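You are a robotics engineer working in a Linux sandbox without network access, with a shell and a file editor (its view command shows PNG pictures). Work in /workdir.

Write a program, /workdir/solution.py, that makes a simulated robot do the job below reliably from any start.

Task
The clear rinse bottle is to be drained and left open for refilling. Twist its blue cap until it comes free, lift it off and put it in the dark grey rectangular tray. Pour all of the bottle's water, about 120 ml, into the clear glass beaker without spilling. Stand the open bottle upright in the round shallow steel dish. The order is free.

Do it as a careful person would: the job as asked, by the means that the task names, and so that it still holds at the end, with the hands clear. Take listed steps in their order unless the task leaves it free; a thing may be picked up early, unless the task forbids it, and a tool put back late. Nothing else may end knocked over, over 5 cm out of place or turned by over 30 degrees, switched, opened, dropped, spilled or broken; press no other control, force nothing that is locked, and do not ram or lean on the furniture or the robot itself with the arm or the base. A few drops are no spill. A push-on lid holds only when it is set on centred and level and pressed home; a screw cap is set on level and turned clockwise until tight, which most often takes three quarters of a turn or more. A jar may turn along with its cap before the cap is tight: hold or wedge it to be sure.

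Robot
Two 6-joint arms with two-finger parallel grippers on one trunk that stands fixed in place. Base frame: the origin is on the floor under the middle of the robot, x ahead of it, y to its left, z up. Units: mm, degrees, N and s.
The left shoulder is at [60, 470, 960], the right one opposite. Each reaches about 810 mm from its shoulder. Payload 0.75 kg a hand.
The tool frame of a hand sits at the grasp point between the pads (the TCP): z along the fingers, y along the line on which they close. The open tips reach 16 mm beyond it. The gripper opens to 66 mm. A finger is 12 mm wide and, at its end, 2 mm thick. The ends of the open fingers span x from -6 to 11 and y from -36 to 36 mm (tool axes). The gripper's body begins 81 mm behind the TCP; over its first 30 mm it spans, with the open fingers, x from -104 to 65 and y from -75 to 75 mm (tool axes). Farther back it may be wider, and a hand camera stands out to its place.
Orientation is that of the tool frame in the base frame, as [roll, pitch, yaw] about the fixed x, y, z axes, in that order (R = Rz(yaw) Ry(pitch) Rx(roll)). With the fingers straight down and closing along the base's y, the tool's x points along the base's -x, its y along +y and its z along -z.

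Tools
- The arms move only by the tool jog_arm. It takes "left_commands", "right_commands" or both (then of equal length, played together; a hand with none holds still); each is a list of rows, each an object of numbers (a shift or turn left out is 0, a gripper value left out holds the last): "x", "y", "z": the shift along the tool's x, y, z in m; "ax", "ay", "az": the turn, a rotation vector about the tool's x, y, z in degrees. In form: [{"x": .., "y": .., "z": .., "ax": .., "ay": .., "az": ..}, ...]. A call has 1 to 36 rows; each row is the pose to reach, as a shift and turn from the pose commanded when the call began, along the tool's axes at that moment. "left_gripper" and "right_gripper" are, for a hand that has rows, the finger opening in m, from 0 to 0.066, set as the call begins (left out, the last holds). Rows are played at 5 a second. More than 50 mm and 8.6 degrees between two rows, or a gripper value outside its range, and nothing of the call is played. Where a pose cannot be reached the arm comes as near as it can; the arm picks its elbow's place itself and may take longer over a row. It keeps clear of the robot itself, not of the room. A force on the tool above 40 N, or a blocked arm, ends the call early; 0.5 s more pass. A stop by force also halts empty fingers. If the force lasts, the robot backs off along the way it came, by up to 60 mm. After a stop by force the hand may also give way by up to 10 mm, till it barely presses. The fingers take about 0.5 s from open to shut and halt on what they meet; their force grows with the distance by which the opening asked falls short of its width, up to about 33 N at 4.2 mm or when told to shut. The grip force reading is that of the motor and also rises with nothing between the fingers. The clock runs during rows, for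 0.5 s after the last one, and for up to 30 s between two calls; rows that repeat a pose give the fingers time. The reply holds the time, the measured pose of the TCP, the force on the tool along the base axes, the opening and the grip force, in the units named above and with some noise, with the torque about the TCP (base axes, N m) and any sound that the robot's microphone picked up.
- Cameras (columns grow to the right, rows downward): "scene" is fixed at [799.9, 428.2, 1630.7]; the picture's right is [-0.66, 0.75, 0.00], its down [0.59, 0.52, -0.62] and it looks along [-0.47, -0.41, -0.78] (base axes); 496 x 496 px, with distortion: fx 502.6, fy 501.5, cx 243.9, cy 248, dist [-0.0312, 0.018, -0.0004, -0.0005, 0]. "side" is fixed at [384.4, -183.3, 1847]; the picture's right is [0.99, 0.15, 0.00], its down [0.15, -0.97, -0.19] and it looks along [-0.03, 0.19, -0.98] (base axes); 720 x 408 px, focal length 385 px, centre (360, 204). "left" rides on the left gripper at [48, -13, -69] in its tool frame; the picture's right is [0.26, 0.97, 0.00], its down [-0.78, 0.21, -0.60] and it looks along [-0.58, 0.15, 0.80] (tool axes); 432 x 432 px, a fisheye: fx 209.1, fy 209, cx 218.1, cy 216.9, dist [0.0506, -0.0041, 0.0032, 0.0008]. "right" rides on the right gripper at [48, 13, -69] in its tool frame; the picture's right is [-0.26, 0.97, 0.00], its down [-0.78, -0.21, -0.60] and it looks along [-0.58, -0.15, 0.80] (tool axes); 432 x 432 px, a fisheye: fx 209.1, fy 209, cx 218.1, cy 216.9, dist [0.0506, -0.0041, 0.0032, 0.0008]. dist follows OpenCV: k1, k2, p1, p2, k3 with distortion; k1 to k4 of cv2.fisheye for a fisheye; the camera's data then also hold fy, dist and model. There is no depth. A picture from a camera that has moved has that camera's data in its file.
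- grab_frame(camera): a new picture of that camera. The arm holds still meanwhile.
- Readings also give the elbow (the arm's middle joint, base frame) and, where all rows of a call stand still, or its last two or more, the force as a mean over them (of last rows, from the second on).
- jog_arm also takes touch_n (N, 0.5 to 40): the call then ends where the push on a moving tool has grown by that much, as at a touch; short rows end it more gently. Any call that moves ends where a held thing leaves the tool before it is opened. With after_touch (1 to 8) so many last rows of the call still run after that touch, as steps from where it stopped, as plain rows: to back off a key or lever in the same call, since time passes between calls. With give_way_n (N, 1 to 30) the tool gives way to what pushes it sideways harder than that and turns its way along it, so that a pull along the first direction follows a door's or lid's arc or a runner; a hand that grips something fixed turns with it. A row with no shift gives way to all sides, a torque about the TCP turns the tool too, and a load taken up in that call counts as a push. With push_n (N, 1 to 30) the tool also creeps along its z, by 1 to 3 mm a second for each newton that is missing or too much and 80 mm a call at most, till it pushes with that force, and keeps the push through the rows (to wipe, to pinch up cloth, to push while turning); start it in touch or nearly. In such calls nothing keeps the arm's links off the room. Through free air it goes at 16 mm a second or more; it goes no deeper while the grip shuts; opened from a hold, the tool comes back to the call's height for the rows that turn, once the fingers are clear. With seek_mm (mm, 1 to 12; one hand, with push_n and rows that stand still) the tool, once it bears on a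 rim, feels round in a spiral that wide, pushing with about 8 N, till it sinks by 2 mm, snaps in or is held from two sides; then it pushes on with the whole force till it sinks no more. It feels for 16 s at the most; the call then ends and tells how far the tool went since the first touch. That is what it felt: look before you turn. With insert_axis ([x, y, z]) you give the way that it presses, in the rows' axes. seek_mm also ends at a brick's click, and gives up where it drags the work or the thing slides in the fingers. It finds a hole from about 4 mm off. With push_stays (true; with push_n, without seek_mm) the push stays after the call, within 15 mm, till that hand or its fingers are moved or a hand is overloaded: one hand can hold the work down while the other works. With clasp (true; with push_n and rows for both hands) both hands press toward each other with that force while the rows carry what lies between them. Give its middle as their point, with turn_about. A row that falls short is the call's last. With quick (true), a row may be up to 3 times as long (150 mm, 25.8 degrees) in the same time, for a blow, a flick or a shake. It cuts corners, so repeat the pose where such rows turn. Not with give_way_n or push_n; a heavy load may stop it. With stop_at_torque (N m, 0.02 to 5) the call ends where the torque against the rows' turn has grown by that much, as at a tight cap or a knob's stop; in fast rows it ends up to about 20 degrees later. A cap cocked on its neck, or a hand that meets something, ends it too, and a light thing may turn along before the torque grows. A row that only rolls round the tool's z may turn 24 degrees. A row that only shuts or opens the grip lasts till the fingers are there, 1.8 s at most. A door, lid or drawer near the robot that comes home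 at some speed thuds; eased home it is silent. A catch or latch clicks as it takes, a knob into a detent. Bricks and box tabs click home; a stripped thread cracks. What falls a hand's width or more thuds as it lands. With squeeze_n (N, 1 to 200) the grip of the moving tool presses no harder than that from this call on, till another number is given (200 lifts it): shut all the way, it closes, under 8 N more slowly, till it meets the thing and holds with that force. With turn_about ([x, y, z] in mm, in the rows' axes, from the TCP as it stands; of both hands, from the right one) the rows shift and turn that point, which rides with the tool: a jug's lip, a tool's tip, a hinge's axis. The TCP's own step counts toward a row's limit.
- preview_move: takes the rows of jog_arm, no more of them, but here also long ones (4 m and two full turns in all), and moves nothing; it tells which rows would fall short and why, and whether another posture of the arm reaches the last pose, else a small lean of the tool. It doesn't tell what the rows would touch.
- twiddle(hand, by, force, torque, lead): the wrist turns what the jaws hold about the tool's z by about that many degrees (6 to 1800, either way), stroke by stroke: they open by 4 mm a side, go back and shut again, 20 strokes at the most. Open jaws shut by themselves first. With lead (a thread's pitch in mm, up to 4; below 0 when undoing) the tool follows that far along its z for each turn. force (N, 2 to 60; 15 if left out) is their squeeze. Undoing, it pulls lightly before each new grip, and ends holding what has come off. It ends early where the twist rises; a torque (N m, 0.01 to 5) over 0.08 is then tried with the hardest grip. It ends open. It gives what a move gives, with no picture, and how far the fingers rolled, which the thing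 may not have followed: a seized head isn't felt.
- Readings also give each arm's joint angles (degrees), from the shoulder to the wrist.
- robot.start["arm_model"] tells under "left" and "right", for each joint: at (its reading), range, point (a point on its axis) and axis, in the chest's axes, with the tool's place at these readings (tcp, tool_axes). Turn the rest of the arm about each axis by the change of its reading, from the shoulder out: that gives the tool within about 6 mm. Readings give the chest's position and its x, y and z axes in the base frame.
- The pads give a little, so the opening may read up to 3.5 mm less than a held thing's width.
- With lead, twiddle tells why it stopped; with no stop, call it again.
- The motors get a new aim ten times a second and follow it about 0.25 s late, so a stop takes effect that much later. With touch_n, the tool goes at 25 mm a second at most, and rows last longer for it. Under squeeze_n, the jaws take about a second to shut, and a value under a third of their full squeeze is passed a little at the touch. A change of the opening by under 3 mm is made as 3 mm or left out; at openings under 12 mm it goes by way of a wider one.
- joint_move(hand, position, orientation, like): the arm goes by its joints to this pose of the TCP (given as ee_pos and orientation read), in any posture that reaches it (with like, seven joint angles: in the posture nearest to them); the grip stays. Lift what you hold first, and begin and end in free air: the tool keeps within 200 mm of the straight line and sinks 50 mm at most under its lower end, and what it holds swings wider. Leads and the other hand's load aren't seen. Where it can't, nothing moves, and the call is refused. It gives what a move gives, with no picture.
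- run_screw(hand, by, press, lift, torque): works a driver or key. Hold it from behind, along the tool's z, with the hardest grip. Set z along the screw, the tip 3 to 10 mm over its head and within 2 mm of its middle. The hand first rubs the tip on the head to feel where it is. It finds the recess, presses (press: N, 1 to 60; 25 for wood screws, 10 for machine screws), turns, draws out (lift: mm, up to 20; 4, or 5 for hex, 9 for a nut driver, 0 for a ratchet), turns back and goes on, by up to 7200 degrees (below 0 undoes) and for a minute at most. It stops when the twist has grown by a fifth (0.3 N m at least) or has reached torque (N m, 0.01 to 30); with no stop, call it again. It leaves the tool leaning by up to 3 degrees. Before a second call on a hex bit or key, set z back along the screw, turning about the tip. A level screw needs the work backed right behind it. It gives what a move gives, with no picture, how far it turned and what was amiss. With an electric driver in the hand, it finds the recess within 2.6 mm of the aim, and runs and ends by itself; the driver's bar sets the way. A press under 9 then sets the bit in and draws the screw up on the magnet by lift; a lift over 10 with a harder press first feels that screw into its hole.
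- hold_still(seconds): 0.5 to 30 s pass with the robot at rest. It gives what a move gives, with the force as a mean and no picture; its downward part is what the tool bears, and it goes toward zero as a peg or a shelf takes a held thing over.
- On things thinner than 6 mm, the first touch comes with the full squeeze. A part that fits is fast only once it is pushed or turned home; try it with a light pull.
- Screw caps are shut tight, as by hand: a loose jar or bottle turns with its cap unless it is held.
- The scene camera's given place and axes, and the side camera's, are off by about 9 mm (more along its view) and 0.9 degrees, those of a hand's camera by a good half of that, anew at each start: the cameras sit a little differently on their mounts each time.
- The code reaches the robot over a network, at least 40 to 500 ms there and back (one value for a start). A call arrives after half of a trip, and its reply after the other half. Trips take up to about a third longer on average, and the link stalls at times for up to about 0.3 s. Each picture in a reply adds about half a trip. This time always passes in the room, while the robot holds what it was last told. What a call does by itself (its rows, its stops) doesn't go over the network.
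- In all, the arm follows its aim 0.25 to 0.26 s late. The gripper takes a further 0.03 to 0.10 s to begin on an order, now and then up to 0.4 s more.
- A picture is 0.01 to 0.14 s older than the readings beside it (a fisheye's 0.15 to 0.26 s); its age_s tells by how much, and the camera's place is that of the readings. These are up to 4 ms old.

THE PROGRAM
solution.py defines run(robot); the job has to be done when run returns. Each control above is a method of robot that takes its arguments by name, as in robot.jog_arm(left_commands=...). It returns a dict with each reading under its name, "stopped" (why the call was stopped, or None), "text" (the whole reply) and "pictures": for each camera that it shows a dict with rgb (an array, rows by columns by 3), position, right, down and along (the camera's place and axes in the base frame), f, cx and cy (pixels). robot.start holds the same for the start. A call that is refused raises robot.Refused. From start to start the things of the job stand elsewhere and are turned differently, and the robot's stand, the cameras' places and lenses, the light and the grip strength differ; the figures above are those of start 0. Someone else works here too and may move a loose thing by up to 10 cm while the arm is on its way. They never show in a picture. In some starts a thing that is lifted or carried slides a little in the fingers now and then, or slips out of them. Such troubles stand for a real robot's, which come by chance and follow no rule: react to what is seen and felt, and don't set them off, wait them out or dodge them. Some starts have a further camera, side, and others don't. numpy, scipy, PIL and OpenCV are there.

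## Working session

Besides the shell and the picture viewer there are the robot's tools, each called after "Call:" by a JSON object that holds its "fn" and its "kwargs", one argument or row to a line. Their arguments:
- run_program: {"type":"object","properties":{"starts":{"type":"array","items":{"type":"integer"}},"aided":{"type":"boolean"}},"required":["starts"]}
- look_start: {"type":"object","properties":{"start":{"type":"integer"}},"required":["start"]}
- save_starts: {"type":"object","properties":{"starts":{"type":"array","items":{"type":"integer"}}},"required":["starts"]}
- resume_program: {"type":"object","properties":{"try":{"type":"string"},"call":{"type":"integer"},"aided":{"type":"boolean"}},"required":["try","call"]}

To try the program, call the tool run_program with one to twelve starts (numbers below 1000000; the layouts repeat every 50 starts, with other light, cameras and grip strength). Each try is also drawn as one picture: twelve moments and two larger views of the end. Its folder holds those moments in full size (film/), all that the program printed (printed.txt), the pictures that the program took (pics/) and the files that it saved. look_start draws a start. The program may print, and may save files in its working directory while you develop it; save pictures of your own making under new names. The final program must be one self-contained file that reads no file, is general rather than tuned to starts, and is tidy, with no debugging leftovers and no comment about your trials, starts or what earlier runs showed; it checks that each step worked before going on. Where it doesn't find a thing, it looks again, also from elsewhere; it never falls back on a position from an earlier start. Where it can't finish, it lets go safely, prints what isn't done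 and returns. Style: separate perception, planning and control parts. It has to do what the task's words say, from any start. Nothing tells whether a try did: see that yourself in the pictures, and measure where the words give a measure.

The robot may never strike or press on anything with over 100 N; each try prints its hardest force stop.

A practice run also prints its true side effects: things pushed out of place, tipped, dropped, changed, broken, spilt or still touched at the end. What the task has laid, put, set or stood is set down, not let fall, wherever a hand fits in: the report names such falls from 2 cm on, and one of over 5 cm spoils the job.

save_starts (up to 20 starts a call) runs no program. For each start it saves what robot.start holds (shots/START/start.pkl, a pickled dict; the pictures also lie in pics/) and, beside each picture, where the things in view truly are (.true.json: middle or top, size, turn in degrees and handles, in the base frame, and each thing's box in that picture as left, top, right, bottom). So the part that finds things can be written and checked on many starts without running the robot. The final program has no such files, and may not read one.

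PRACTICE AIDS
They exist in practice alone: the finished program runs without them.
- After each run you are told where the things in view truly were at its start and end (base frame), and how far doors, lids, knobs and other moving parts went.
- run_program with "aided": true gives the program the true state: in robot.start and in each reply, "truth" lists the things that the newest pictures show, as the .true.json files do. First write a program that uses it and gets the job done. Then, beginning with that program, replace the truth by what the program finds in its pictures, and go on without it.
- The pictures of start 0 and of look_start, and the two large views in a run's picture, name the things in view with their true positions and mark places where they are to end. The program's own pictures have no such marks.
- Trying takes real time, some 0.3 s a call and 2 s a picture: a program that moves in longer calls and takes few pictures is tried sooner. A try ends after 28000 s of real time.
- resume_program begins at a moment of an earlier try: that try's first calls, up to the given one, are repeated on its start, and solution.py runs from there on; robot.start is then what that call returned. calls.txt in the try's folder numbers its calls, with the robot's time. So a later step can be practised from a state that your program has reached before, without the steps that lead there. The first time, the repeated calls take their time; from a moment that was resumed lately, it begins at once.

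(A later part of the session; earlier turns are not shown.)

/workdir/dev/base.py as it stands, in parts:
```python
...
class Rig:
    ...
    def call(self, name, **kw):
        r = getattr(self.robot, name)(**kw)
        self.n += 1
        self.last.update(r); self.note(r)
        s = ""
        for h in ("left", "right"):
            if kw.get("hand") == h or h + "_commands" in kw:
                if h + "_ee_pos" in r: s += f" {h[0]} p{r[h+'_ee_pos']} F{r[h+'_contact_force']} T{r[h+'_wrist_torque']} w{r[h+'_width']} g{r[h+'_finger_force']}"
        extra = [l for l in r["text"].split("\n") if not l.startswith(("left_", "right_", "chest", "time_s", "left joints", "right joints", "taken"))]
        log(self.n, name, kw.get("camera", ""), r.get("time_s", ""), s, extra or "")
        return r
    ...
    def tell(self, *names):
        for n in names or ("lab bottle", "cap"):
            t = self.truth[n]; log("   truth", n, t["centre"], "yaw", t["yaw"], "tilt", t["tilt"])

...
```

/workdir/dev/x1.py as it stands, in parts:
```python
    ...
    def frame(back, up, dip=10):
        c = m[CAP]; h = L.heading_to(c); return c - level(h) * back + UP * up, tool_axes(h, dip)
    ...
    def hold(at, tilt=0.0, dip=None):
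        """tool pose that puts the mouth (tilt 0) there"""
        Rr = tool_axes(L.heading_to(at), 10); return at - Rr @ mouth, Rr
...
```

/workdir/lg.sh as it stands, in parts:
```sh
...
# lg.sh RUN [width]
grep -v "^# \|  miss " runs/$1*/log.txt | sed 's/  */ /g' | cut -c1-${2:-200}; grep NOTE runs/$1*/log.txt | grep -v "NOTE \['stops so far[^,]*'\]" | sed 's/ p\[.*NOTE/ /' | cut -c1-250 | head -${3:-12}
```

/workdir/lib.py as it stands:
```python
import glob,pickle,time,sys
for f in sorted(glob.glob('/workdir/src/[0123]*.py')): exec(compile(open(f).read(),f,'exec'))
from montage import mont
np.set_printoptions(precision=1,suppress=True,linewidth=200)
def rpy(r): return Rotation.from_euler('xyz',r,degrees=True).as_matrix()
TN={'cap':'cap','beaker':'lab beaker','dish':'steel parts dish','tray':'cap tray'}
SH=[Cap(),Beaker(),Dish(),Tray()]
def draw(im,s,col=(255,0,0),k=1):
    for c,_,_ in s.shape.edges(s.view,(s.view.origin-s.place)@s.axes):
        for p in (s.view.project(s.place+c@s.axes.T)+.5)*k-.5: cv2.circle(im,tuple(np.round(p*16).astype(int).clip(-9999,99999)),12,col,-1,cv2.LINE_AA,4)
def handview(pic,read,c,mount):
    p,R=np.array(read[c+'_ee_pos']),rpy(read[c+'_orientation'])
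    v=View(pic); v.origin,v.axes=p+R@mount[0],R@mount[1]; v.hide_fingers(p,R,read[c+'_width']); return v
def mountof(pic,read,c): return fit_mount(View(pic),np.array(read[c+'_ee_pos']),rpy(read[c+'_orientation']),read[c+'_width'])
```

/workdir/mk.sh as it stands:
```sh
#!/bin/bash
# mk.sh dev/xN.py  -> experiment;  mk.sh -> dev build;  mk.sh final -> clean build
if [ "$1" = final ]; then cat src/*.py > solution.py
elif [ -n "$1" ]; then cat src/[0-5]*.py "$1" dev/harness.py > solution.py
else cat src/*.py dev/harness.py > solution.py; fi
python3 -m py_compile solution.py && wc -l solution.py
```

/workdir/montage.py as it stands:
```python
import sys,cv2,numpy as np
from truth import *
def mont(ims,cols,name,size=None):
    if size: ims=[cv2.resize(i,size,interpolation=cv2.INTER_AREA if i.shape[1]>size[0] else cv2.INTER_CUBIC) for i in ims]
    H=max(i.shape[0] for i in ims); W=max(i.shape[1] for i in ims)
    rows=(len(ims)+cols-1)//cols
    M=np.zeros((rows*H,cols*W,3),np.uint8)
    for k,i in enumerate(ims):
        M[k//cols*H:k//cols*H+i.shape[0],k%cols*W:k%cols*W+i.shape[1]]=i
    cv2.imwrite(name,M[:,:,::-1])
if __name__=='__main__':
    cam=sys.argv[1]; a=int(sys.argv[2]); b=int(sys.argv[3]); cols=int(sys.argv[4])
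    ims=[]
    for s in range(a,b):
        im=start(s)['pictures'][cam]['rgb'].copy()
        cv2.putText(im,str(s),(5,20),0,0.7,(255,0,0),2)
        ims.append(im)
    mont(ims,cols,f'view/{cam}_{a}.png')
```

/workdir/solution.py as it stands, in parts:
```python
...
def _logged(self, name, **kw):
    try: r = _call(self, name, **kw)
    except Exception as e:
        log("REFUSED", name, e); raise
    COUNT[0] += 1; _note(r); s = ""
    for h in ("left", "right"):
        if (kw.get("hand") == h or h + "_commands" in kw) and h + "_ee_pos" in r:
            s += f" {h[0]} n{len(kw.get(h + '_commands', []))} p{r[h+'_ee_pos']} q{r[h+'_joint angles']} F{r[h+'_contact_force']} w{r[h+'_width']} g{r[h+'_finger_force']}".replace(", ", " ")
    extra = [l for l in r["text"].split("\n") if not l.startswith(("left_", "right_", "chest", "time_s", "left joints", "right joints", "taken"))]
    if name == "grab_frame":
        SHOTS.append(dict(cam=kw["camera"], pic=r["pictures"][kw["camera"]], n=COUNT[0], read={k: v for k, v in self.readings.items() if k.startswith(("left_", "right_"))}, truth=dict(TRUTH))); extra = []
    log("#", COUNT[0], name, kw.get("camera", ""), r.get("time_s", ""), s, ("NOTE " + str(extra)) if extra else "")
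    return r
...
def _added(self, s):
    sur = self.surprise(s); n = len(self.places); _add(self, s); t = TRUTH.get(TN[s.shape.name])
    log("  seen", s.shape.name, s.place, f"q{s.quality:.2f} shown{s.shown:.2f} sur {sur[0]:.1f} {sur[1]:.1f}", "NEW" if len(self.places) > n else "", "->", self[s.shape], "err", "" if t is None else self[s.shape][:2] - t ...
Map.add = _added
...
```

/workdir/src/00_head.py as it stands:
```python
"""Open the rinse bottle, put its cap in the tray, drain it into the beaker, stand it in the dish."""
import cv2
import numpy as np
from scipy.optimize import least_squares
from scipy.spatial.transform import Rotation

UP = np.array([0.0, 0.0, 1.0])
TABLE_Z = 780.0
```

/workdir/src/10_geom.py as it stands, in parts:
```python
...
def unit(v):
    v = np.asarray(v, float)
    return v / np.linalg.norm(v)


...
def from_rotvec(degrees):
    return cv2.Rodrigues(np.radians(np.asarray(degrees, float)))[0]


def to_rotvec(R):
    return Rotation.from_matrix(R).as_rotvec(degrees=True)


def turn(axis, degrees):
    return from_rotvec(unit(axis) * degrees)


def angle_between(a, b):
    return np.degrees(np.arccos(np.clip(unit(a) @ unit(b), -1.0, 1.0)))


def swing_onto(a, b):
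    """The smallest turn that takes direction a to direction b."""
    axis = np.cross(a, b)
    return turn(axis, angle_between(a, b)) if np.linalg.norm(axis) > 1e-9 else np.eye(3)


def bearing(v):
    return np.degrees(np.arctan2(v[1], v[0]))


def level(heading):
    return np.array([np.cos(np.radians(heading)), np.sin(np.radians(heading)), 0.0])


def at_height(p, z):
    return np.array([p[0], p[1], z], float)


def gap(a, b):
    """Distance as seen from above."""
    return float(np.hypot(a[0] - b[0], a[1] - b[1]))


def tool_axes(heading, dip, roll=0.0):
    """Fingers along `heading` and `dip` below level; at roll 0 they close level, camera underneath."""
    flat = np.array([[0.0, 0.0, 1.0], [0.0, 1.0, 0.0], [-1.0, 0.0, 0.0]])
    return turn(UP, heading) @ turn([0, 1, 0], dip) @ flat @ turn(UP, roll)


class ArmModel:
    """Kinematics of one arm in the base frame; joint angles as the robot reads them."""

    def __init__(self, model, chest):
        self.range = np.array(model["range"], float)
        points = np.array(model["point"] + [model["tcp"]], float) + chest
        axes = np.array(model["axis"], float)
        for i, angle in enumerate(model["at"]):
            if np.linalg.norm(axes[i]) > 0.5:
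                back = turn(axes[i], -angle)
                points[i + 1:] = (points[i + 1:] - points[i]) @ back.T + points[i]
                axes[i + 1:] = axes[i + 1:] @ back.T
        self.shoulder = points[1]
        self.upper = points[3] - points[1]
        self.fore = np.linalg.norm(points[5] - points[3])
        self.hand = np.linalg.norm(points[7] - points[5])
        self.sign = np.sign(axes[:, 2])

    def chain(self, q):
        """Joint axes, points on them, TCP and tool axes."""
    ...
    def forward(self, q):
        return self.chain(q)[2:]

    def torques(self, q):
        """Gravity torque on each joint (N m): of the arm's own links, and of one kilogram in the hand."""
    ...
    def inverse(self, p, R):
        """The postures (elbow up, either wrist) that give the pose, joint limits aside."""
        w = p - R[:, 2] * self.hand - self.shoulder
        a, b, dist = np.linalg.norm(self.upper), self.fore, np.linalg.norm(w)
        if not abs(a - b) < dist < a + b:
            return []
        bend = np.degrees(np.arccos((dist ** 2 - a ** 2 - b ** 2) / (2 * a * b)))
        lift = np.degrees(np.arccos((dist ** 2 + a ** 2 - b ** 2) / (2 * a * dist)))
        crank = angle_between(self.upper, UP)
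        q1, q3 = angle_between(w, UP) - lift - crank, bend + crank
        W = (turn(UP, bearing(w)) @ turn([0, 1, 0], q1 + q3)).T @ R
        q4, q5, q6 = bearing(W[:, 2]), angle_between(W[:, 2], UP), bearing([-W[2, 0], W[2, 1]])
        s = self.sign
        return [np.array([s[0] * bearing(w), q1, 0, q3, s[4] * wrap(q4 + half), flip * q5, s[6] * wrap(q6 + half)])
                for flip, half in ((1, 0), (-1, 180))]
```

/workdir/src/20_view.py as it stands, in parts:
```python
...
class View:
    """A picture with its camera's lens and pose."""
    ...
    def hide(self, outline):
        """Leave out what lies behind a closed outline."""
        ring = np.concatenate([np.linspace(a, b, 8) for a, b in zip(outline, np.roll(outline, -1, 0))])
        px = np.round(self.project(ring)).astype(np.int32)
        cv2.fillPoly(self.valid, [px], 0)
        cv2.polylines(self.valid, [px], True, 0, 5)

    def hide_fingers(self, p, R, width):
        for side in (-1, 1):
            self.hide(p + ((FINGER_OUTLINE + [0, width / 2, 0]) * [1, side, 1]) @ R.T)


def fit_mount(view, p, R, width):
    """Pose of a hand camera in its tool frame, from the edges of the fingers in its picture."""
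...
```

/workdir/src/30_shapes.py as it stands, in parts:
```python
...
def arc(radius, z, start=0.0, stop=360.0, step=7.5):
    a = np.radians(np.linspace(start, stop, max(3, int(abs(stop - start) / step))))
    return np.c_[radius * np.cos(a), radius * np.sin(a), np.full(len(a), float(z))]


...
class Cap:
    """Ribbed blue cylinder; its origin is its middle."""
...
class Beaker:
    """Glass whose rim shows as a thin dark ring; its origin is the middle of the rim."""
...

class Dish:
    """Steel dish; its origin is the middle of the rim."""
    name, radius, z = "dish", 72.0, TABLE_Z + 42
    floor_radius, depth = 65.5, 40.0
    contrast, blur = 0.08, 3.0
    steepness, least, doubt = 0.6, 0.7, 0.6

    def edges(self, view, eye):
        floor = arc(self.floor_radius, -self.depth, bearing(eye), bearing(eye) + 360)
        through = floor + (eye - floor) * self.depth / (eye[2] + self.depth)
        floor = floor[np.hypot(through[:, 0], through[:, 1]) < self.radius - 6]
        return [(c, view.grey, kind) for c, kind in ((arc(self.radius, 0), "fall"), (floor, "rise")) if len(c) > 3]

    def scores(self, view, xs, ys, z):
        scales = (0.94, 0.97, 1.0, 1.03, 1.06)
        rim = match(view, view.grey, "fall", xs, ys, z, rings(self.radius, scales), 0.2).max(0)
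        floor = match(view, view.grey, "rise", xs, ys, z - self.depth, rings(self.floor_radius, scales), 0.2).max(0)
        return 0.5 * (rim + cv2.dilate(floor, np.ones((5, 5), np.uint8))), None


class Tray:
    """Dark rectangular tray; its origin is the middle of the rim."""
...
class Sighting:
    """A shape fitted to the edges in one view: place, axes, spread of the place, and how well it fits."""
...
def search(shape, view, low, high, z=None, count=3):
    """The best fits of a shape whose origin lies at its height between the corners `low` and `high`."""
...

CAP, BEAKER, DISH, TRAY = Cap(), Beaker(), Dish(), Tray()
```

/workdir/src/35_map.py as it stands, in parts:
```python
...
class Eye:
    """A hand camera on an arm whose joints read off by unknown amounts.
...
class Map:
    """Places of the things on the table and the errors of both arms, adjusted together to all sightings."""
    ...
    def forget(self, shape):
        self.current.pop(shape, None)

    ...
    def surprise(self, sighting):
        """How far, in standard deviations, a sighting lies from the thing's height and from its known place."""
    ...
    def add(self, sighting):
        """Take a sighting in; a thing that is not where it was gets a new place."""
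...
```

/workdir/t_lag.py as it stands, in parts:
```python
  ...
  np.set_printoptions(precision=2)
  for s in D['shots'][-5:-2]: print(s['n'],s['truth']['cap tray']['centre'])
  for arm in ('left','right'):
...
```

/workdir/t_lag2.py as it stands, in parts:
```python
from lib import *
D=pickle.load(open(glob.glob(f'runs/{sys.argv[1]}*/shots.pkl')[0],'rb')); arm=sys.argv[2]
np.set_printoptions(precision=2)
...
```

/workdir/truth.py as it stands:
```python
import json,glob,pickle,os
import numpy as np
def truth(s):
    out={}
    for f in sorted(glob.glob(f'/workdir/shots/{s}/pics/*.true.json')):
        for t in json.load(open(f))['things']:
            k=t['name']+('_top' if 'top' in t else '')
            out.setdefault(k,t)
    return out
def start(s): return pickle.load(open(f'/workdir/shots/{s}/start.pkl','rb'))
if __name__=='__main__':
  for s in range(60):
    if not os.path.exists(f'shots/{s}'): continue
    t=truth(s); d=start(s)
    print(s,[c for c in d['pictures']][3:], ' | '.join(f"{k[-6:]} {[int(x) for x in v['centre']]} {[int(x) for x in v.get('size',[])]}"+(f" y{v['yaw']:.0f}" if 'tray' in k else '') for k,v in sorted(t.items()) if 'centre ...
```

```bash
cd /workdir; mkdir -p old; cp -r src old/src_ctx2
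python3 - <<'EOF'
import re
p='src/10_geom.py'; s=open(p).read()
s=s.replace('''class ArmModel:''','''def frame(first, second):
    """Axes of which the first lies along `first` and the second as near to `second` as it can."""
    third = unit(np.cross(first, second))
    return np.c_[unit(first), np.cross(third, unit(first)), third]


class ArmModel:''')
s=s.replace('''        self.sign = np.sign(axes[:, 2])
''','''        self.sign = np.sign(axes[:, 2])
        self.crank = angle_between(self.upper, UP)
''')
s=s.replace('''        crank = angle_between(self.upper, UP)
        q1, q3 = angle_between(w, UP) - lift - crank, bend + crank
''','''        q1, q3 = angle_between(w, UP) - lift - self.crank, bend + self.crank
''')
open(p,'w').write(s)
EOF
cat > src/40_plan.py <<'EOF'


# --------------------------------------------------------------------------- planning

BOTTLE_PROFILE = np.array([[0.0, 35.0], [88.0, 35.0], [116.0, 20.0], [136.0, 20.0]])  # height, radius
BOTTLE_HEIGHT, LIP_RADIUS, CAP_BELOW_MOUTH = 136.0, 18.0, 7.0
GRIP_HEIGHT, GRIP_DEPTH, GRIP_DIP = 82.0, 22.0, 12.0  # the bottle fits only deep between the flaring fingers
CARRY_Z = BEAKER.z + 25
TWIST_PLACE = np.array([355.0, -130.0, CARRY_Z])
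PLATFORM_FRONT, PLATFORM_Z = 200.0, 833.0
ROLLS = np.arange(50.0, 136.0, 5.0)
HAND_CORNERS = np.array([[x, y, z] for x, half, z in (
    (4, 38, 16), (4, 48, -17), (-20, 60, -50), (20, 60, -50), (0, 75, -81), (20, 75, -111), (-102, 21, -96),
    (-111, 21, -117), (52, 24, -66), (65, 24, -80), (40, 40, -150), (45, 45, -200)) for y in (-half, 0, half)], float)


class Hold:
    """How the bottle sits in the hand: the middle of its mouth and its axis, in tool axes."""

    def __init__(self, tool, mouth, axis=UP):
        p, R = tool
        self.mouth, self.axis = (mouth - p) @ R, axis @ R

    def placed(self, tool):
        p, R = tool
        return p + R @ self.mouth, R @ self.axis

    def surface(self):
        heights = np.arange(0, BOTTLE_HEIGHT + 1, 8.0)
        skin = np.concatenate([arc(np.interp(h, *BOTTLE_PROFILE.T), h - BOTTLE_HEIGHT, step=20) for h in heights])
        return self.mouth + skin @ swing_onto(UP, self.axis).T

    def upright(self, foot, heading):
        """Tool pose that stands the bottle on `foot`."""
        R = tool_axes(heading, GRIP_DIP)
        R = swing_onto(R @ self.axis, UP) @ R
        return foot + UP * BOTTLE_HEIGHT - R @ self.mouth, R


def viewpoint(arm, target, distance, dip, veer=0.0, roll=0.0, aside=10.0):
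    """Tool pose whose camera has the target in the clear part of its picture."""
    R = tool_axes(arm.heading_to(target) + veer, dip, roll)
    return target - R @ (distance * turn([0, 1, 0], -aside) @ UP + [48, 0, -69]), R


def side_pose(place, heading, back, z, dip=GRIP_DIP):
    """Tool pose with the TCP `back` before a place and at height z, fingers almost level."""
    return at_height(place - level(heading) * back, z), tool_axes(heading, dip)


def grasp_pose(place, heading):
    dip = np.radians(GRIP_DIP)
    return side_pose(place, heading, -GRIP_DEPTH * np.cos(dip), TABLE_Z + GRIP_HEIGHT - GRIP_DEPTH * np.sin(dip))


def best_heading(arm, place, obstacles):
    """Heading for a hand round the bottle at `place`: clear of the obstacles (rim, radius) and easy for the arm."""
    def cost(veer):
        p, R = grasp_pose(place, arm.heading_to(place) + veer)
        if arm.solve(p, R) is None:
            return np.inf
        points = p + HAND_CORNERS @ R.T
        room = np.maximum(points[:, 0] - PLATFORM_FRONT, points[:, 2] - PLATFORM_Z).min()
        for rim, radius in obstacles:
            room = min(room, np.maximum(np.hypot(*(points - rim)[:, :2].T) - radius, points[:, 2] - rim[2]).min())
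        cramped = 215 - gap(p - R[:, 2] * arm.model.hand, arm.model.shoulder)
        return 0.2 * abs(veer) + 3 * max(0, 16 - room) + 0.3 * max(0, cramped)

    return arm.heading_to(place) + min(range(-50, 51, 5), key=cost)


def pouring_postures(arm, hold, beaker):
    """A posture high over the beaker and one for each of ROLLS; None if the beaker is out of reach.

    The bottle rolls about the line from the wrist to its lip, so the wrist joints alone do the pouring and the
    lip stays put. Before the water comes, the shoulder holds the bottle's body clear of the rim.
    """
    lip = beaker - 8 * level(arm.heading_to(beaker) - 90) + UP * 40
    lever = UP * arm.model.hand + hold.mouth + LIP_RADIUS * unit(np.cross(UP, hold.axis))
    ahead = tool_axes(arm.heading_to(lip), 5)[:, 2]
    wrist, unrolled = lip - ahead * np.linalg.norm(lever), frame(ahead, UP) @ frame(lever, hold.axis).T
    body = np.vstack([hold.surface(), HAND_CORNERS])
    postures, q, lift = [], None, 0.0
    for roll in ROLLS[::-1]:
        R = turn(ahead, roll) @ unrolled
        p = wrist + R[:, 2] * arm.model.hand
        q = arm.solve(p, R, q, least_bend=20.0)
        if q is None:
            return None
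        points = p + body @ R.T
        beside = np.maximum(np.hypot(*(points - beaker)[:, :2].T) - BEAKER.radius - 10, 0)
        per_degree = np.radians(np.hypot(*(points - arm.model.shoulder)[:, :2].T))
        floor = np.maximum(beaker[2] + 15 - 2 * beside, TABLE_Z + 60)
        lift = max(lift, ((floor - points[:, 2]) / per_degree).max())
        postures.insert(0, q - SHOULDER * lift)
    return q - SHOULDER * ((CARRY_Z - points[:, 2]) / per_degree).max(), postures
EOF
sed -i 's/^TABLE_Z = 780.0/TABLE_Z = 780.0\nSHOULDER, ELBOW, HAND_ROLL = np.eye(7)[[1, 3, 6]]/' src/00_head.py
cat > src/50_arm.py <<'EOF'


# --------------------------------------------------------------------------- control: the arms

class Trouble(Exception):
    """A step could not be done."""


class Link:
    """The robot and its newest readings."""

    def __init__(self, robot):
        self.robot = robot
        self.readings = dict(robot.start)

    def call(self, name, **arguments):
        try:
            reply = getattr(self.robot, name)(**arguments)
        except self.robot.Refused as refusal:
            raise Trouble(f"{name} was refused: {refusal}") from refusal
        self.readings.update(reply)
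        return reply


class Arm:
    """Moves one arm by true poses, allowing for its joint offsets and for the friction in its soft joints."""
    # Reading less aim (degrees) after a joint has turned up (first row) or down: at no load, and per N m.
    LAG = np.array([[-0.2, -0.4, 0, -0.15, -0.2, -0.2, -0.25], [0.2, 0.85, 0, 0.35, 0.2, 0.3, 0.25]])
    LAG_PER_OWN = np.array([[0, 0.075, 0, 0.0, 0, 0.1, 0], [0, 0.21, 0, 0.12, 0, 0.3, 0]])
    LAG_PER_HELD = np.array([[0, 0.45, 0, 0.5, 1.5, 1.0, 3.0], [0, 0.7, 0, 0.65, 1.5, 1.2, 3.0]])
    LEARNING = np.array([0.4, 0.6, 0, 0.4, 0.1, 0.3, 0.1])
    OPEN = 66.0

    def __init__(self, link, name):
        self.link, self.name = link, name
        start = link.robot.start
        self.model = ArmModel(start["arm_model"][name], np.array(start["chest position"], float))
        self.eye = Eye(self.model)
        self.learnt = np.zeros((2, 7))
        self.load = 0.0
        self.aim = self.reading
        self.mount_score = 0.0

    @property
    def reading(self):
        return np.array(self.link.readings[self.name + "_joint angles"], float)

    @property
    def width(self):
        return self.link.readings[self.name + "_width"]

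    @property
    def joints(self):
        return self.reading + self.eye.errors[:7]

    @property
    def pose(self):
        return self.model.forward(self.joints)

    def lag(self, q):
        own, held = self.model.torques(q)
        return self.LAG + self.LAG_PER_OWN * own + self.LAG_PER_HELD * held * self.load + self.learnt

    def heading_to(self, point):
        return bearing(point - self.model.shoulder)

    def solve(self, p, R, near=None, least_bend=8.0):
        """True joint angles for a pose, nearest to `near` (else with the forearm unrolled); None if there are none."""
        low, high = self.model.range.T + self.eye.errors[:7]
        found = [q for q in self.model.inverse(p, R)
                 if np.all((q > low + 3) & (q < high - 3) | (low == high)) and q[3] - self.model.crank > least_bend]
        return min(found, default=None, key=lambda q: abs(q[4]) if near is None else np.abs(q - near).sum())

    def posture(self, p, R, near=None):
        q = self.solve(p, R, near)
        if q is None:
            raise Trouble(f"the {self.name} arm cannot reach {np.round(p)}")
        return q

    def row(self, start, aim):
        """Shift (m) and turn (degrees) from one joint aim to another, in the first one's tool axes."""
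        (p0, R0), (p, R) = self.model.forward(start), self.model.forward(aim)
        return np.r_[(p - p0) @ R0 / 1000, to_rotvec(R0.T @ R)]

    def aim_at(self, q):
        """Go to a true posture by the joints; returns why the robot stopped, if it did."""
        aim = q - self.eye.errors[:7] - self.lag(q).mean(0)
        place, axes = self.model.forward(aim)
        stopped = self.link.call("joint_move", hand=self.name, position=place.tolist(), like=aim.tolist(),
                                 orientation=Rotation.from_matrix(axes).as_euler("xyz", degrees=True).tolist())["stopped"]
        self.aim = self.reading if stopped else aim
        return stopped

    def halt(self, why):
        """After a stop the robot's aim is unknown: set it anew where the arm stands, and report."""
        self.aim = self.reading
        self.aim_at(self.joints)
        raise Trouble(f"the {self.name} arm was stopped: {why}")

    def send(self, aims, grip=None):
        """Play these joint aims, a row each."""
        steps = []
        for start, aim in zip([self.aim] + aims, aims):
            row = self.row(start, aim)
            count = int(max(np.linalg.norm(row[:3]) / 0.046, np.linalg.norm(row[3:]) / 8.2)) + 1
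            steps += list(np.linspace(start, aim, count + 1)[1:])
        for part in np.array_split(steps, (len(steps) + 35) // 36):
            rows = [dict(zip(("x", "y", "z", "ax", "ay", "az"), self.row(self.aim, aim).tolist())) for aim in part]
            arguments = {self.name + "_commands": rows}
            if grip is not None:
                arguments[self.name + "_gripper"] = grip / 1000
            stopped = self.link.call("jog_arm", **arguments)["stopped"]
            if stopped:
                self.halt(stopped)
            self.aim = part[-1]

    def thread(self, postures, step, spin):
        """Even, eased steps along a chain of postures: at most `step` mm and `spin` degrees each."""
        chain = np.array([self.joints] + list(postures))
        places = np.array([self.model.forward(q)[0] for q in chain])
        turns = np.abs(np.diff(chain, axis=0))
        costs = np.max([np.linalg.norm(np.diff(places, axis=0), axis=1) / step,
                        turns.sum(1) / (1.6 * spin), turns.max(1) / spin], axis=0)
        along = np.r_[0, np.cumsum(costs + 1e-6)]
        t = np.linspace(0, 1, int(1.3 * along[-1]) + 3)[1:]
        t = along[-1] * (t - 0.3 * np.sin(2 * np.pi * t) / (2 * np.pi))
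        return np.array([np.interp(t, along, column) for column in chain.T]).T

    def follow(self, postures, step=25.0, spin=6.0, learn=True):
        """Run through true postures, each joint aimed ahead by its lag.

        The aims end in the middle of the friction's play, where the joints do not creep.
        """
        path, last = self.thread(postures, step, spin) - self.eye.errors[:7], self.reading
        away = np.abs(path - last) > 0.12
        moves, backward = away.any(0), (path[away.argmax(0), range(7)] < last).astype(int)
        aims = []
        for q in path:
            for j in np.flatnonzero(np.abs(q - last) > 0.12):
                backward[j], last[j] = q[j] < last[j], q[j]
            lag = self.lag(q)
            aims.append(q - np.where(moves, lag[backward, range(7)], lag.mean(0)))
        self.send(aims + aims[-1:] * 2 + [q - lag.mean(0)])
        if learn:
            self.learnt[backward, range(7)] += moves * self.LEARNING * np.clip(self.reading - q, -1.0, 1.0)
            self.learnt = np.clip(self.learnt, -1.2, 1.2)

    def glide(self, p, R=None, step=25.0, spin=6.0, learn=True):
        """Go straight to a pose."""
        p0, R0 = self.pose
        change = np.zeros(3) if R is None else to_rotvec(R @ R0.T)
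        count = int(max(np.linalg.norm(p - p0) / 20, np.linalg.norm(change) / 8)) + 1
        postures = [self.joints]
        for share in np.arange(1, count + 1) / count:
            postures.append(self.posture(p0 + (p - p0) * share, from_rotvec(change * share) @ R0, postures[-1]))
        self.follow(postures[1:], step, spin, learn)

    def settle(self, p, R, step=25.0, spin=6.0, within=1.8):
        """Glide to a pose and take up what is left over."""
        for _ in range(3):
            self.glide(p, R, step, spin)
            if np.linalg.norm(self.pose[0] - p) < within:
                break

    def swing(self, p, R):
        """Go by the joints, in free air and with nothing that could spill."""
        stopped = self.aim_at(self.posture(p, R))
        if stopped:
            self.halt(stopped)

    def draw_in(self):
        """Fold a stretched arm, shoulder and elbow by turns: their friction together reads as a force that stops it."""
        while self.joints[3] - self.model.crank < 60:
            self.follow([self.joints - 9.0 * SHOULDER - 0.8 * ELBOW], learn=False)
            self.follow([self.joints + 1.0 * SHOULDER + 12.8 * ELBOW], learn=False)

    def grip(self, width):
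        self.send([self.aim] * 3, grip=width)
        return self.width

    def look(self):
        """A picture from the hand camera, placed by the calibrated arm."""
        view = View(self.link.call("grab_frame", camera=self.name)["pictures"][self.name])
        if self.mount_score < 0.6 and self.width > self.OPEN - 2:
            readings = self.link.readings
            axes = Rotation.from_euler("xyz", readings[self.name + "_orientation"], degrees=True).as_matrix()
            *mount, score = fit_mount(view, np.array(readings[self.name + "_ee_pos"]), axes, self.width)
            if score > self.mount_score:
                self.eye.mount, self.mount_score = mount, score
        view.eye, view.reading = self.eye, self.reading
        view.origin, view.axes = self.eye.pose(view.reading)
        view.hide_fingers(*self.pose, self.width)
        return view
EOF
cat > t_plan.py <<'EOF'
from lib import *
from truth import truth,start
for f in ('40_plan','50_arm'): exec(open(f'src/{f}.py').read())
class Rb: pass
for s in [int(a) for a in sys.argv[1:]] or range(50):
    t=truth(s); rb=Rb(); rb.start=start(s); L=Arm(Link(rb),'left'); Rr=Arm(Link(rb),'right')
    g=lambda n,z:at_height(t[n]['centre'],z) if n in t else None
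    cap,bk,di=g('cap',909),g('lab beaker',875),g('steel parts dish',822)
    ob=[(bk,38)]+([(di,76)] if di is not None else [])
    h=best_heading(L,cap,ob); hold=Hold(grasp_pose(cap,h),at_height(cap,916))
    q0=L.solve(*hold.upright(TWIST_PLACE,L.heading_to(TWIST_PLACE)))
    r=pouring_postures(L,hold,bk); out=f'{s} veer {h-L.heading_to(cap):.0f} D {gap(bk,L.model.shoulder):.0f}'
    if di is not None:
        hd=best_heading(L,di,[(bk,38)]); out+=f' dishveer {hd-L.heading_to(di):.0f} q{L.solve(*hold.upright(at_height(di,783)+15*level(hd),hd))[[1,3,4,5]].round()}'
    if r is None: print(out,'NONE'); continue
    hi,P=r; body=np.vstack([hold.surface(),HAND_CORNERS]); lo=[];ti=[]
    for q in np.linspace(q0,hi,12):
        p,R=L.model.forward(q); lo.append((p+body@R.T)[:,2].min()); ti.append(angle_between(R@hold.axis,UP))
    P=np.array(P); lift=P[-1,1]-P[:,1]
    print(out,f'bend {hi[3]-11.2:.0f} low {min(lo):.0f} tilt {max(ti):.0f} hi {P[-1,1]-hi[1]:.1f} lift',lift[[0,2,4,6,8]],'w',P[0,4:].round(),P[-1,4:].round(), f'end {angle_between(L.model.forward(P[-1])[1]@hold.axis,UP):.0f}')
print(q0)
EOF
python3 t_plan.py 0 5 8 13 18 22 23 26 33 34 45 48 49 9
```

```text
0 veer 0 D 688 dishveer 0 q[ 28. 141.  -0. -67.] bend 64 low 896 tilt 50 hi 7.1 lift [3.4 2.4 2.  1.8 1.5] w [ 38. -29. -83.] [  11.  -48. -143.] end 135
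5 veer 0 D 729 dishveer 0 q[ 30. 133.  -0. -62.] bend 47 low 899 tilt 50 hi 6.7 lift [3.2 2.3 1.9 1.7 1.4] w [ 50. -23. -97.] [  13.  -39. -146.] end 135
8 veer 0 D 797 dishveer 0 q[ 30. 134.  -0. -62.] NONE
13 veer 0 D 595 dishveer -40 q[ 27. 147. -69. -76.] bend 92 low 893 tilt 50 hi 8.2 lift [3.9 2.8 2.4 2.1 1.7] w [ 26. -42. -69.] [   9.  -63. -140.] end 135
18 veer 20 D 722 dishveer 0 q[ 33. 125.  -0. -56.] bend 51 low 898 tilt 50 hi 6.8 lift [3.2 2.3 1.9 1.7 1.4] w [ 47. -24. -93.] [  12.  -41. -145.] end 135
22 veer -45 D 682 bend 66 low 896 tilt 50 hi 7.1 lift [3.4 2.4 2.1 1.8 1.5] w [ 36. -30. -81.] [  11.  -49. -143.] end 135
23 veer 0 D 761 dishveer 0 q[ 32. 127.  -0. -57.] NONE
26 veer 0 D 585 dishveer -20 q[ 27. 145. -35. -72.] bend 94 low 893 tilt 50 hi 8.3 lift [4.  2.9 2.4 2.2 1.8] w [ 26. -43. -68.] [   9.  -64. -140.] end 135
33 veer 0 D 575 dishveer -35 q[ 27. 145. -60. -74.] bend 97 low 893 tilt 50 hi 8.5 lift [4.1 2.9 2.5 2.2 1.8] w [ 25. -44. -67.] [   9.  -65. -140.] end 135
34 veer 0 D 584 dishveer 0 q[ 27. 145.  -0. -70.] bend 95 low 893 tilt 50 hi 8.4 lift [4.  2.9 2.4 2.2 1.8] w [ 26. -43. -68.] [   9.  -64. -140.] end 135
45 veer 0 D 619 dishveer -30 q[ 27. 145. -52. -73.] bend 85 low 894 tilt 50 hi 7.9 lift [3.8 2.7 2.3 2.  1.7] w [ 28. -39. -71.] [  10.  -59. -141.] end 135
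48 veer 0 D 569 dishveer 0 q[ 28. 140.  -0. -67.] bend 99 low 893 tilt 50 hi 8.6 lift [4.1 2.9 2.5 2.2 1.8] w [ 25. -45. -67.] [   9.  -66. -139.] end 135
49 veer 0 D 575 dishveer -45 q[ 27. 146. -76. -76.] bend 97 low 893 tilt 50 hi 8.5 lift [4.1 2.9 2.5 2.2 1.8] w [ 25. -44. -67.] [   9.  -65. -140.] end 135
9 veer 0 D 623 dishveer -40 q[ 27. 146. -68. -75.] bend 84 low 894 tilt 50 hi 7.8 lift [3.8 2.7 2.3 2.  1.6] w [ 29. -38. -72.] [  10.  -58. -141.] end 135
[ 63.8  37.7   0.   80.6  -0.  -16.3  -0. ]
```

```bash
cd /workdir; cat > z.py <<'EOF'
import sys; sys.argv=['x','5']
exec(open('t_plan.py').read())
for roll,q in zip(ROLLS,P):
    p,R=L.model.forward(q); pts=p+body@R.T
    beside=np.maximum(np.hypot(*(pts-bk)[:,:2].T)-BEAKER.radius-10,0); floor=np.maximum(bk[2]+15-2*beside,TABLE_Z+60)
    k=(floor-pts[:,2]).argmax(); m,a=hold.placed((p,R)); lip=m+18*unit(-UP+a*a[2])
    r=np.hypot(*(pts-bk)[:,:2].T); d=np.hypot(np.maximum(r-36,0),np.maximum(pts[:,2]-875,0))
    print(roll,body[k],pts[k]-bk,round((floor-pts[:,2])[k]),'lip',lip-bk,'clear',round(d.min()))
EOF
python3 z.py | awk 'NR%2==1'
```

```text
5 veer 0 D 729 dishveer 0 q[ 30. 133.  -0. -62.] bend 47 low 899 tilt 50 hi 6.7 lift [3.2 2.3 1.9 1.7 1.4] w [ 50. -23. -97.] [  13.  -39. -146.] end 135
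50.0 [ 20. -60. -50.] [ 6.9 44.3  5.4] 8 lip [ 7.9  2.6 80.4] clear 10
60.0 [  4. -48. -17.] [38.4 23.  14. ] 0 lip [ 7.6  2.9 69.1] clear 16
70.0 [-20. -60. -50.] [ 3.6 28.9 15. ] 0 lip [ 7.4  3.3 64.4] clear 15
80.0 [-20. -60. -50.] [10.9 33.5 15. ] 0 lip [ 7.1  3.6 61.8] clear 15
90.0 [-20. -60. -50.] [17.7 37.8 15. ] 0 lip [ 6.9  3.9 57.7] clear 16
100.0 [-20. -60. -50.] [23.4 42.5  6.3] 0 lip [ 6.6  4.4 43.2] clear 14
110.0 [-20. -60. -50.] [28.9 45.5  9.6] -14 lip [ 6.5  4.7 40. ] clear 20
120.0 [-53.2 -19.9 -31.4] [ 8.8  3.  38.4] -23 lip [ 6.3  4.9 40. ] clear 28
130.0 [-102.  -21.  -96.] [-56.7  22.4  -4.6] -14 lip [ 6.2  5.1 40. ] clear 25
```

```bash
cd /workdir; python3 - <<'EOF'
p='src/40_plan.py'; s=open(p).read()
s=s.replace("(-20, 60, -50), (20, 60, -50)","(-24, 52, -50), (20, 60, -50)")
s=s.replace("lip = beaker - 8 * level(arm.heading_to(beaker) - 90) + UP * 40","lip = beaker - 10 * level(arm.heading_to(beaker) - 50) + UP * 40")
open(p,'w').write(s)
p='src/30_shapes.py'; s=open(p).read()
s=s.replace('''class Dish:''','''class Mouth(Beaker):
    """The open bottle's mouth, a smaller ring of the same look."""
    name, radius, z = "open bottle", 19.0, TABLE_Z + 136
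    contrast, blur = 0.06, 1.5


class Dish:''')
s=s.replace("CAP, BEAKER, DISH, TRAY = Cap(), Beaker(), Dish(), Tray()","CAP, MOUTH, BEAKER, DISH, TRAY = Cap(), Mouth(), Beaker(), Dish(), Tray()")
open(p,'w').write(s)
EOF
cat > src/60_job.py <<'EOF'


# --------------------------------------------------------------------------- the job

class Job:
    FULL_KG, EMPTY_KG = 0.2, 0.08

    def __init__(self, robot):
        self.link = Link(robot)
        self.left, self.right = Arm(self.link, "left"), Arm(self.link, "right")
        self.map = Map([self.left.eye, self.right.eye])
        self.hold = None

    # ---- finding things

    def spot(self, view, shape, reach=120.0):
        """The sighting of a thing in a view, if there is a trustworthy one."""
        low, high = np.array([220.0, -620.0]), np.array([720.0, 620.0])
        low, high = np.maximum(low, view.origin[:2] - 360), np.minimum(high, view.origin[:2] + 360)
        if shape in self.map:
            low, high = self.map[shape][:2] - reach, self.map[shape][:2] + reach
        best, best_rank = None, 0.0
        for sighting in search(shape, view, low, high):
            way = view.origin - sighting.place
            high_by, off_by = self.map.surprise(sighting)
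            if shape is BEAKER and CAP in self.map and gap(sighting.place, self.map[CAP]) < 55:
                continue
            if np.linalg.norm(way) > 480 or unit(way)[2] < shape.steepness or high_by > 3.5 or sighting.shown < shape.least:
                continue
            rank = sighting.quality + 0.15 * (off_by < 4.5)
            if rank > max(best_rank, shape.doubt):
                best, best_rank = sighting, rank
        return best

    def observe(self, arm, *shapes, view=None):
        """Take a picture and put what it shows of these things on the map; returns those that were seen."""
        view, seen = view or arm.look(), []
        for shape in shapes:
            sighting = self.spot(view, shape)
            if sighting:
                self.map.add(sighting)
                view.origin, view.axes = arm.eye.pose(view.reading)
                seen.append(shape)
        return seen

    def look_at(self, arm, shape, distance, dips, also=(), **manner):
        for dip in dips:
            pose = viewpoint(arm, self.map[shape], distance, dip, **manner)
            if arm.solve(*pose, least_bend=45.0) is not None:
                arm.swing(*pose)
                return shape in self.observe(arm, shape, *also)
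        return False

    def park(self, arm):
        arm.draw_in()
        arm.swing(np.array([420.0, 300 if arm is self.left else -330, 1100]), tool_axes(0, 90))

    def survey(self):
        left, right = self.left, self.right
        self.park(right)
        self.park(left)
        self.observe(left, CAP, DISH)
        left.swing(np.array([440.0, 110, 1080]), tool_axes(0, 80))
        self.observe(left, CAP, BEAKER, DISH)
        self.observe(right, TRAY, BEAKER)
        if DISH in self.map:
            self.look_at(left, DISH, 260, (90, 80))
        else:
            self.park(left)
        right.swing(np.array([440.0, -120, 1080]), tool_axes(0, 80))
        self.observe(right, CAP, BEAKER, TRAY)
        for shape in (CAP, BEAKER, DISH, TRAY):
            if shape not in self.map:
                raise Trouble(f"the {shape.name} was not found")
        self.look_at(right, BEAKER, 220, (85, 75, 65, 55), (CAP,), veer=30)
        self.look_at(right, TRAY, 300, (90, 80), (BEAKER,), veer=-30)
        self.look_at(left, CAP, 220, (80, 70, 60, 50), (BEAKER,), veer=20)

    def obstacles(self, *shapes):
        return [(self.map[shape], shape.radius + 3) for shape in shapes if shape in self.map]

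    # ---- the bottle

    def take_bottle(self):
        left = self.left
        for _ in range(4):
            cap = self.map[CAP]
            heading = best_heading(left, cap, self.obstacles(BEAKER, DISH))
            left.swing(*side_pose(cap, heading, 90, CAP.z + 130, 25))
            self.observe(left, CAP)
            for back, up in ((70, 75), (45, 45)):
                if gap(self.map[CAP], cap) > 15:
                    break
                left.settle(*side_pose(self.map[CAP], heading, back, CAP.z + up))
                seen = self.observe(left, CAP)
            if gap(self.map[CAP], cap) <= 15 and seen:
                break
        cap = self.map[CAP]
        p, R = grasp_pose(cap, heading)
        left.settle(at_height(p, CAP.z + 5), R, step=12)
        left.glide(p, R, step=6)
        if not 55 < left.grip(0) < 65.5:
            raise Trouble("the bottle is not between the fingers")
        p, R = left.pose
        centred = cap - R[:, 1] * ((cap - p) @ R[:, 1])
        self.hold = Hold((p, R), at_height(centred, TABLE_Z + BOTTLE_HEIGHT))
        self.map.forget(CAP)
        left.load = self.FULL_KG
        left.glide(p + UP * (CARRY_Z - TABLE_Z), step=12)

    # ---- the cap

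    def cap_on_bottle(self):
        mouth, axis = self.hold.placed(self.left.pose)
        return mouth - CAP_BELOW_MOUTH * axis, axis

    def over_cap(self, height, back=0.0):
        cap, axis = self.cap_on_bottle()
        R = swing_onto(UP, axis) @ tool_axes(self.left.heading_to(cap) + 180, 90)
        return cap + axis * height - 2 * R[:, 0] - back * level(self.right.heading_to(cap)), R

    def unscrew(self):
        left, right = self.left, self.right
        left.settle(*self.hold.upright(TWIST_PLACE, left.heading_to(TWIST_PLACE)), step=20, within=4)
        right.swing(*self.over_cap(80, 30))
        for height in (45, 45):
            view = right.look()
            cap, axis = self.cap_on_bottle()
            seen = Sighting(CAP, view, cap, swing_onto(UP, axis), (16, 10, 6, 3, 2))
            log("cap in hand", seen.place, "moved", seen.place - cap, seen.quality, seen.shown, seen.axes[:, 2] * 57)
            if seen.quality > 0.7:
                self.hold = Hold(left.pose, seen.place + CAP_BELOW_MOUTH * axis, axis)
            right.settle(*self.over_cap(height))
        right.settle(*self.over_cap(14), step=8)
        for stroke in range(8):
            if stroke:
                right.grip(58)
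            p, R = self.over_cap(14 + min(5.0, 0.8 * stroke))
            right.glide(p, R @ turn(UP, 35), spin=7.5)
            right.grip(0)
            right.follow([right.joints - HAND_ROLL * 70 * right.model.sign[6]], 25, 7.5, learn=False)
        before = left.pose[0]
        right.glide(right.pose[0] + UP * 12, step=3, learn=False)
        log("left moved", left.pose[0] - before)
        right.glide(right.pose[0] + UP * 33, step=10)
        right.look()

    def held_cap_view(self):
        right = self.right
        view = right.look()
        p, R = right.pose
        cap = Sighting(CAP, view, p + R @ [2, 0, 12], swing_onto(UP, -R[:, 2]), (16, 10, 6, 3, 2))
        log("cap in right", (cap.place - p) @ R, cap.quality, cap.shown)
        for z in (-13, 0, 13):
            view.hide(cap.place + arc(CAP.radius + 1, z, step=30) @ cap.axes.T)
        return view, (cap.place - p) @ R

    def lower(self, arm, p, R):
        """Let a held thing down to where it should rest at tool place p, and on till the arm feels it stand."""
        arm.settle(p + UP * 10, R, step=10, within=2.5)
        for depth in np.arange(2.0, -19, -4):
            arm.glide(p + UP * depth, R, learn=False)
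            if depth < 0 and arm.pose[0][2] - p[2] - depth > 3.0:
                return
        raise Trouble("nothing was felt under the held thing")

    def stow_cap(self):
        right = self.right
        tray = self.map[TRAY]
        R = tool_axes(right.heading_to(tray), 90)
        right.glide(at_height(tray, right.pose[0][2]), R)
        for z in (980, 880):
            right.glide(at_height(self.map[TRAY], z), R)
            view, held = self.held_cap_view()
            self.observe(right, TRAY, view=view)
        spot = at_height(self.map[TRAY], TABLE_Z + 4 + CAP.height / 2)
        self.lower(right, spot - R @ held, R)
        right.grip(58)
        right.glide(at_height(right.pose[0], 950), R, step=15)
        right.grip(66)
        self.observe(right, TRAY)

    # ---- the water

    def pour(self):
        left, right = self.left, self.right
        for _ in range(4):
            beaker = self.map[BEAKER]
            plan = pouring_postures(left, self.hold, beaker)
            if plan is None:
                raise Trouble("the beaker is out of reach")
            left.follow([plan[0]], 20, 4)
            self.look_at(right, BEAKER, 270, (55, 45))
            if gap(beaker, self.map[BEAKER]) < 6:
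                break
            self.park(right)
            left.draw_in()
        postures = pouring_postures(left, self.hold, self.map[BEAKER])[1]
        left.follow(postures[:3], 10, 3)
        self.observe(right, BEAKER)
        log("pour at", left.pose[0] - left.model.forward(postures[2])[0], self.map[BEAKER] - beaker)
        left.follow(postures[3:9], 6, 1.2)
        right.look()
        left.follow(postures[9:], 6, 1.5)
        self.link.call("hold_still", seconds=3)
        right.look()
        left.load = self.EMPTY_KG
        left.follow([postures[8]], 20, 5)
        left.follow([postures[8] + SHOULDER * (plan[0][1] - postures[8][1]) - ELBOW * 0.8], 15, learn=False)
        left.follow([np.r_[left.joints[:4], plan[0][4:]]], 20, 5)
        right.look()
        self.park(right)
        left.draw_in()

    def stand_bottle(self):
        left, right = self.left, self.right
        heading = left.heading_to(left.pose[0])
        left.follow([left.posture(*self.hold.upright(at_height(left.model.shoulder + 580 * level(heading), CARRY_Z + 20), heading))])
        for _ in range(4):
            dish = self.map[DISH]
            heading = best_heading(left, dish, self.obstacles(BEAKER))
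            left.glide(*self.hold.upright(at_height(dish, CARRY_Z), heading))
            left.glide(*self.hold.upright(at_height(dish + 15 * level(heading), DISH.z + 30), heading), step=15)
            for distance in (300, 350, 400, 450):
                if self.look_at(right, DISH, distance, (30,), roll=160, aside=25):
                    break
            left.look(); self.link.call("grab_frame", camera="scene")
            if gap(dish, self.map[DISH]) < 15:
                break
        self.lower(left, *self.hold.upright(at_height(self.map[DISH] + 15 * level(heading), TABLE_Z + 3), heading))
        right.look()
        left.grip(66)
        left.load = 0.0
        p, R = left.pose
        left.glide(p + UP * 80, R, step=8)
        left.glide(at_height(p, 1040), R)
        right.look()
        self.park(right)
        self.look_at(left, DISH, 320, (90, 80))


def run(robot):
    job = Job(robot)
    job.survey()
    job.take_bottle()
    job.unscrew()
    job.stow_cap()
    job.pour()
    job.stand_bottle()
EOF
cat > dev/harness.py <<'EOF'


# ---- DEV HARNESS
import pickle, builtins, traceback
np.set_printoptions(precision=1, suppress=True, linewidth=220)
LOG = open("log.txt", "w")
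def log(*a): builtins.print(*a, file=LOG, flush=True)
TRUTH, SHOTS, MOVES, CALLS, COUNT, JOB, LAST = {}, [], [], [], [0], [], {}
TN = {'cap': 'cap', 'loose cap': 'cap', 'open bottle': 'lab bottle', 'beaker': 'lab beaker', 'dish': 'steel parts dish', 'tray': 'cap tray'}
def _note(r):
    for t in r.get("truth", []) or []:
        if "centre" in t and (t["name"] in TN.values()): TRUTH[t["name"]] = t
def _watch():
    if not JOB: return
    job = JOB[0]
    for n, t in TRUTH.items():
        c, where = np.array(t["centre"], float), "table"
        for arm, name, lo, hi in ((job.left, "lab bottle", 30, 64.5), (job.right, "cap", 35, 52), (job.left, "cap", 30, 64.5)):
            p, R = arm.pose
            if n == name and lo < arm.width < hi and np.linalg.norm(c - p) < 75 and where == "table": c, where = (c - p) @ R, arm.name
        if n == "cap" and where == "left": LAST.pop(n, None); continue
        if n in LAST and LAST[n][0] == where and np.linalg.norm(c - LAST[n][1]) < (2.5 if where == "table" else 4.5): continue
        if n in LAST and (LAST[n][0] == where or n != "cap"): log("  TRUTH", COUNT[0], n, LAST[n][0], LAST[n][1], "->", where, c, "tilt", t["tilt"], "w", job.left.width, job.right.width)
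        LAST[n] = (where, c)
_call = Link.call
def _logged(self, name, **kw):
    try: r = _call(self, name, **kw)
    except Exception as e:
        log("REFUSED", name, e); raise
    COUNT[0] += 1; _note(r); s = ""
    for h in ("left", "right"):
        if (kw.get("hand") == h or h + "_commands" in kw) and h + "_ee_pos" in r:
            s += f" {h[0]} n{len(kw.get(h + '_commands', []))} p{r[h+'_ee_pos']} q{r[h+'_joint angles']} F{r[h+'_contact_force']} w{r[h+'_width']} g{r[h+'_finger_force']}".replace(", ", " ")
    extra = [l for l in r["text"].split("\n") if not l.startswith(("left_", "right_", "chest", "time_s", "left joints", "right joints", "taken", "stops so far"))]
    read = {k: v for k, v in self.readings.items() if k.startswith(("left_", "right_"))}
    if name == "grab_frame":
        SHOTS.append(dict(cam=kw["camera"], pic=r["pictures"][kw["camera"]], n=COUNT[0], read=read, truth=dict(TRUTH), step=STEP[0])); extra = []
    CALLS.append(dict(n=COUNT[0], name=name, read=read, truth=dict(TRUTH), step=STEP[0]))
    log("#", COUNT[0], name, kw.get("camera", ""), r.get("time_s", ""), s, ("NOTE " + str(extra)) if extra else "")
    _watch()
    return r
Link.call = _logged
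_send = Arm.send
def _sent(self, aims, **kw):
    before, aim0 = self.reading, self.aim
    r = _send(self, aims, **kw); MOVES.append(dict(load=self.load, arm=self.name, before=before, aim0=aim0, aims=np.array(aims), after=self.reading, stop=r, w=self.width)); return r
Arm.send = _sent
_follow = Arm.follow
def _followed(self, postures, *a, **kw):
    r = _follow(self, postures, *a, **kw); p, R = self.model.forward(postures[-1]); log("     miss", self.pose[0] - p, to_rotvec(self.pose[1] @ R.T), "at", self.pose[0]); return r
Arm.follow = _followed
_look = Arm.look
def _looked(self):
    v = _look(self); SHOTS[-1].update(origin=v.origin, axes=v.axes, errors=self.eye.errors.copy(), mount=self.eye.mount); return v
Arm.look = _looked
_add = Map.add
def _added(self, s):
    sur = self.surprise(s); n = len(self.places); _add(self, s); t = TRUTH.get(TN[s.shape.name])
    log("  seen", COUNT[0], s.shape.name, s.place, f"q{s.quality:.2f} shown{s.shown:.2f} sur {sur[0]:.1f} {sur[1]:.1f}", "NEW" if len(self.places) > n else "", "->", self[s.shape], "err", "" if t is None else self[s.shape][:2] - t["centre"][:2])
Map.add = _added
STEP = [""]
if "Job" in globals():
    def _wrap(name):
        f = getattr(Job, name)
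        def g(self, *a, **kw):
            JOB[:] = [self]; STEP[0] = name; log("STEP", name, COUNT[0], self.link.readings["time_s"]); return f(self, *a, **kw)
        setattr(Job, name, g)
    for _n in ("survey", "take_bottle", "unscrew", "stow_cap", "pour", "stand_bottle", "recover", "fetch_beaker", "fetch_cap", "check_cap", "check_bottle", "give_up"):
        if hasattr(Job, _n): _wrap(_n)
_run = run
def run(robot):
    _note(robot.start)
    try: _run(robot)
    except Exception: log('CRASH', traceback.format_exc().replace('\n', ' | ')[-500:]); builtins.print(traceback.format_exc()[-160:])
    finally:
        if all(n in TRUTH for n in TN.values()):
            c = {n: np.array(TRUTH[n]["centre"], float) for n in TRUTH}
            log("END", COUNT[0], "cap-tray", c["cap"] - c["cap tray"], "bottle-dish", c["lab bottle"] - c["steel parts dish"], "tilt", TRUTH["lab bottle"]["tilt"])
        pickle.dump(dict(start={k: v for k, v in robot.start.items() if k != "pictures"}, shots=SHOTS, moves=MOVES, calls=CALLS), open("shots.pkl", "wb"))
EOF
./mk.sh
```

```text
1172 solution.py
```

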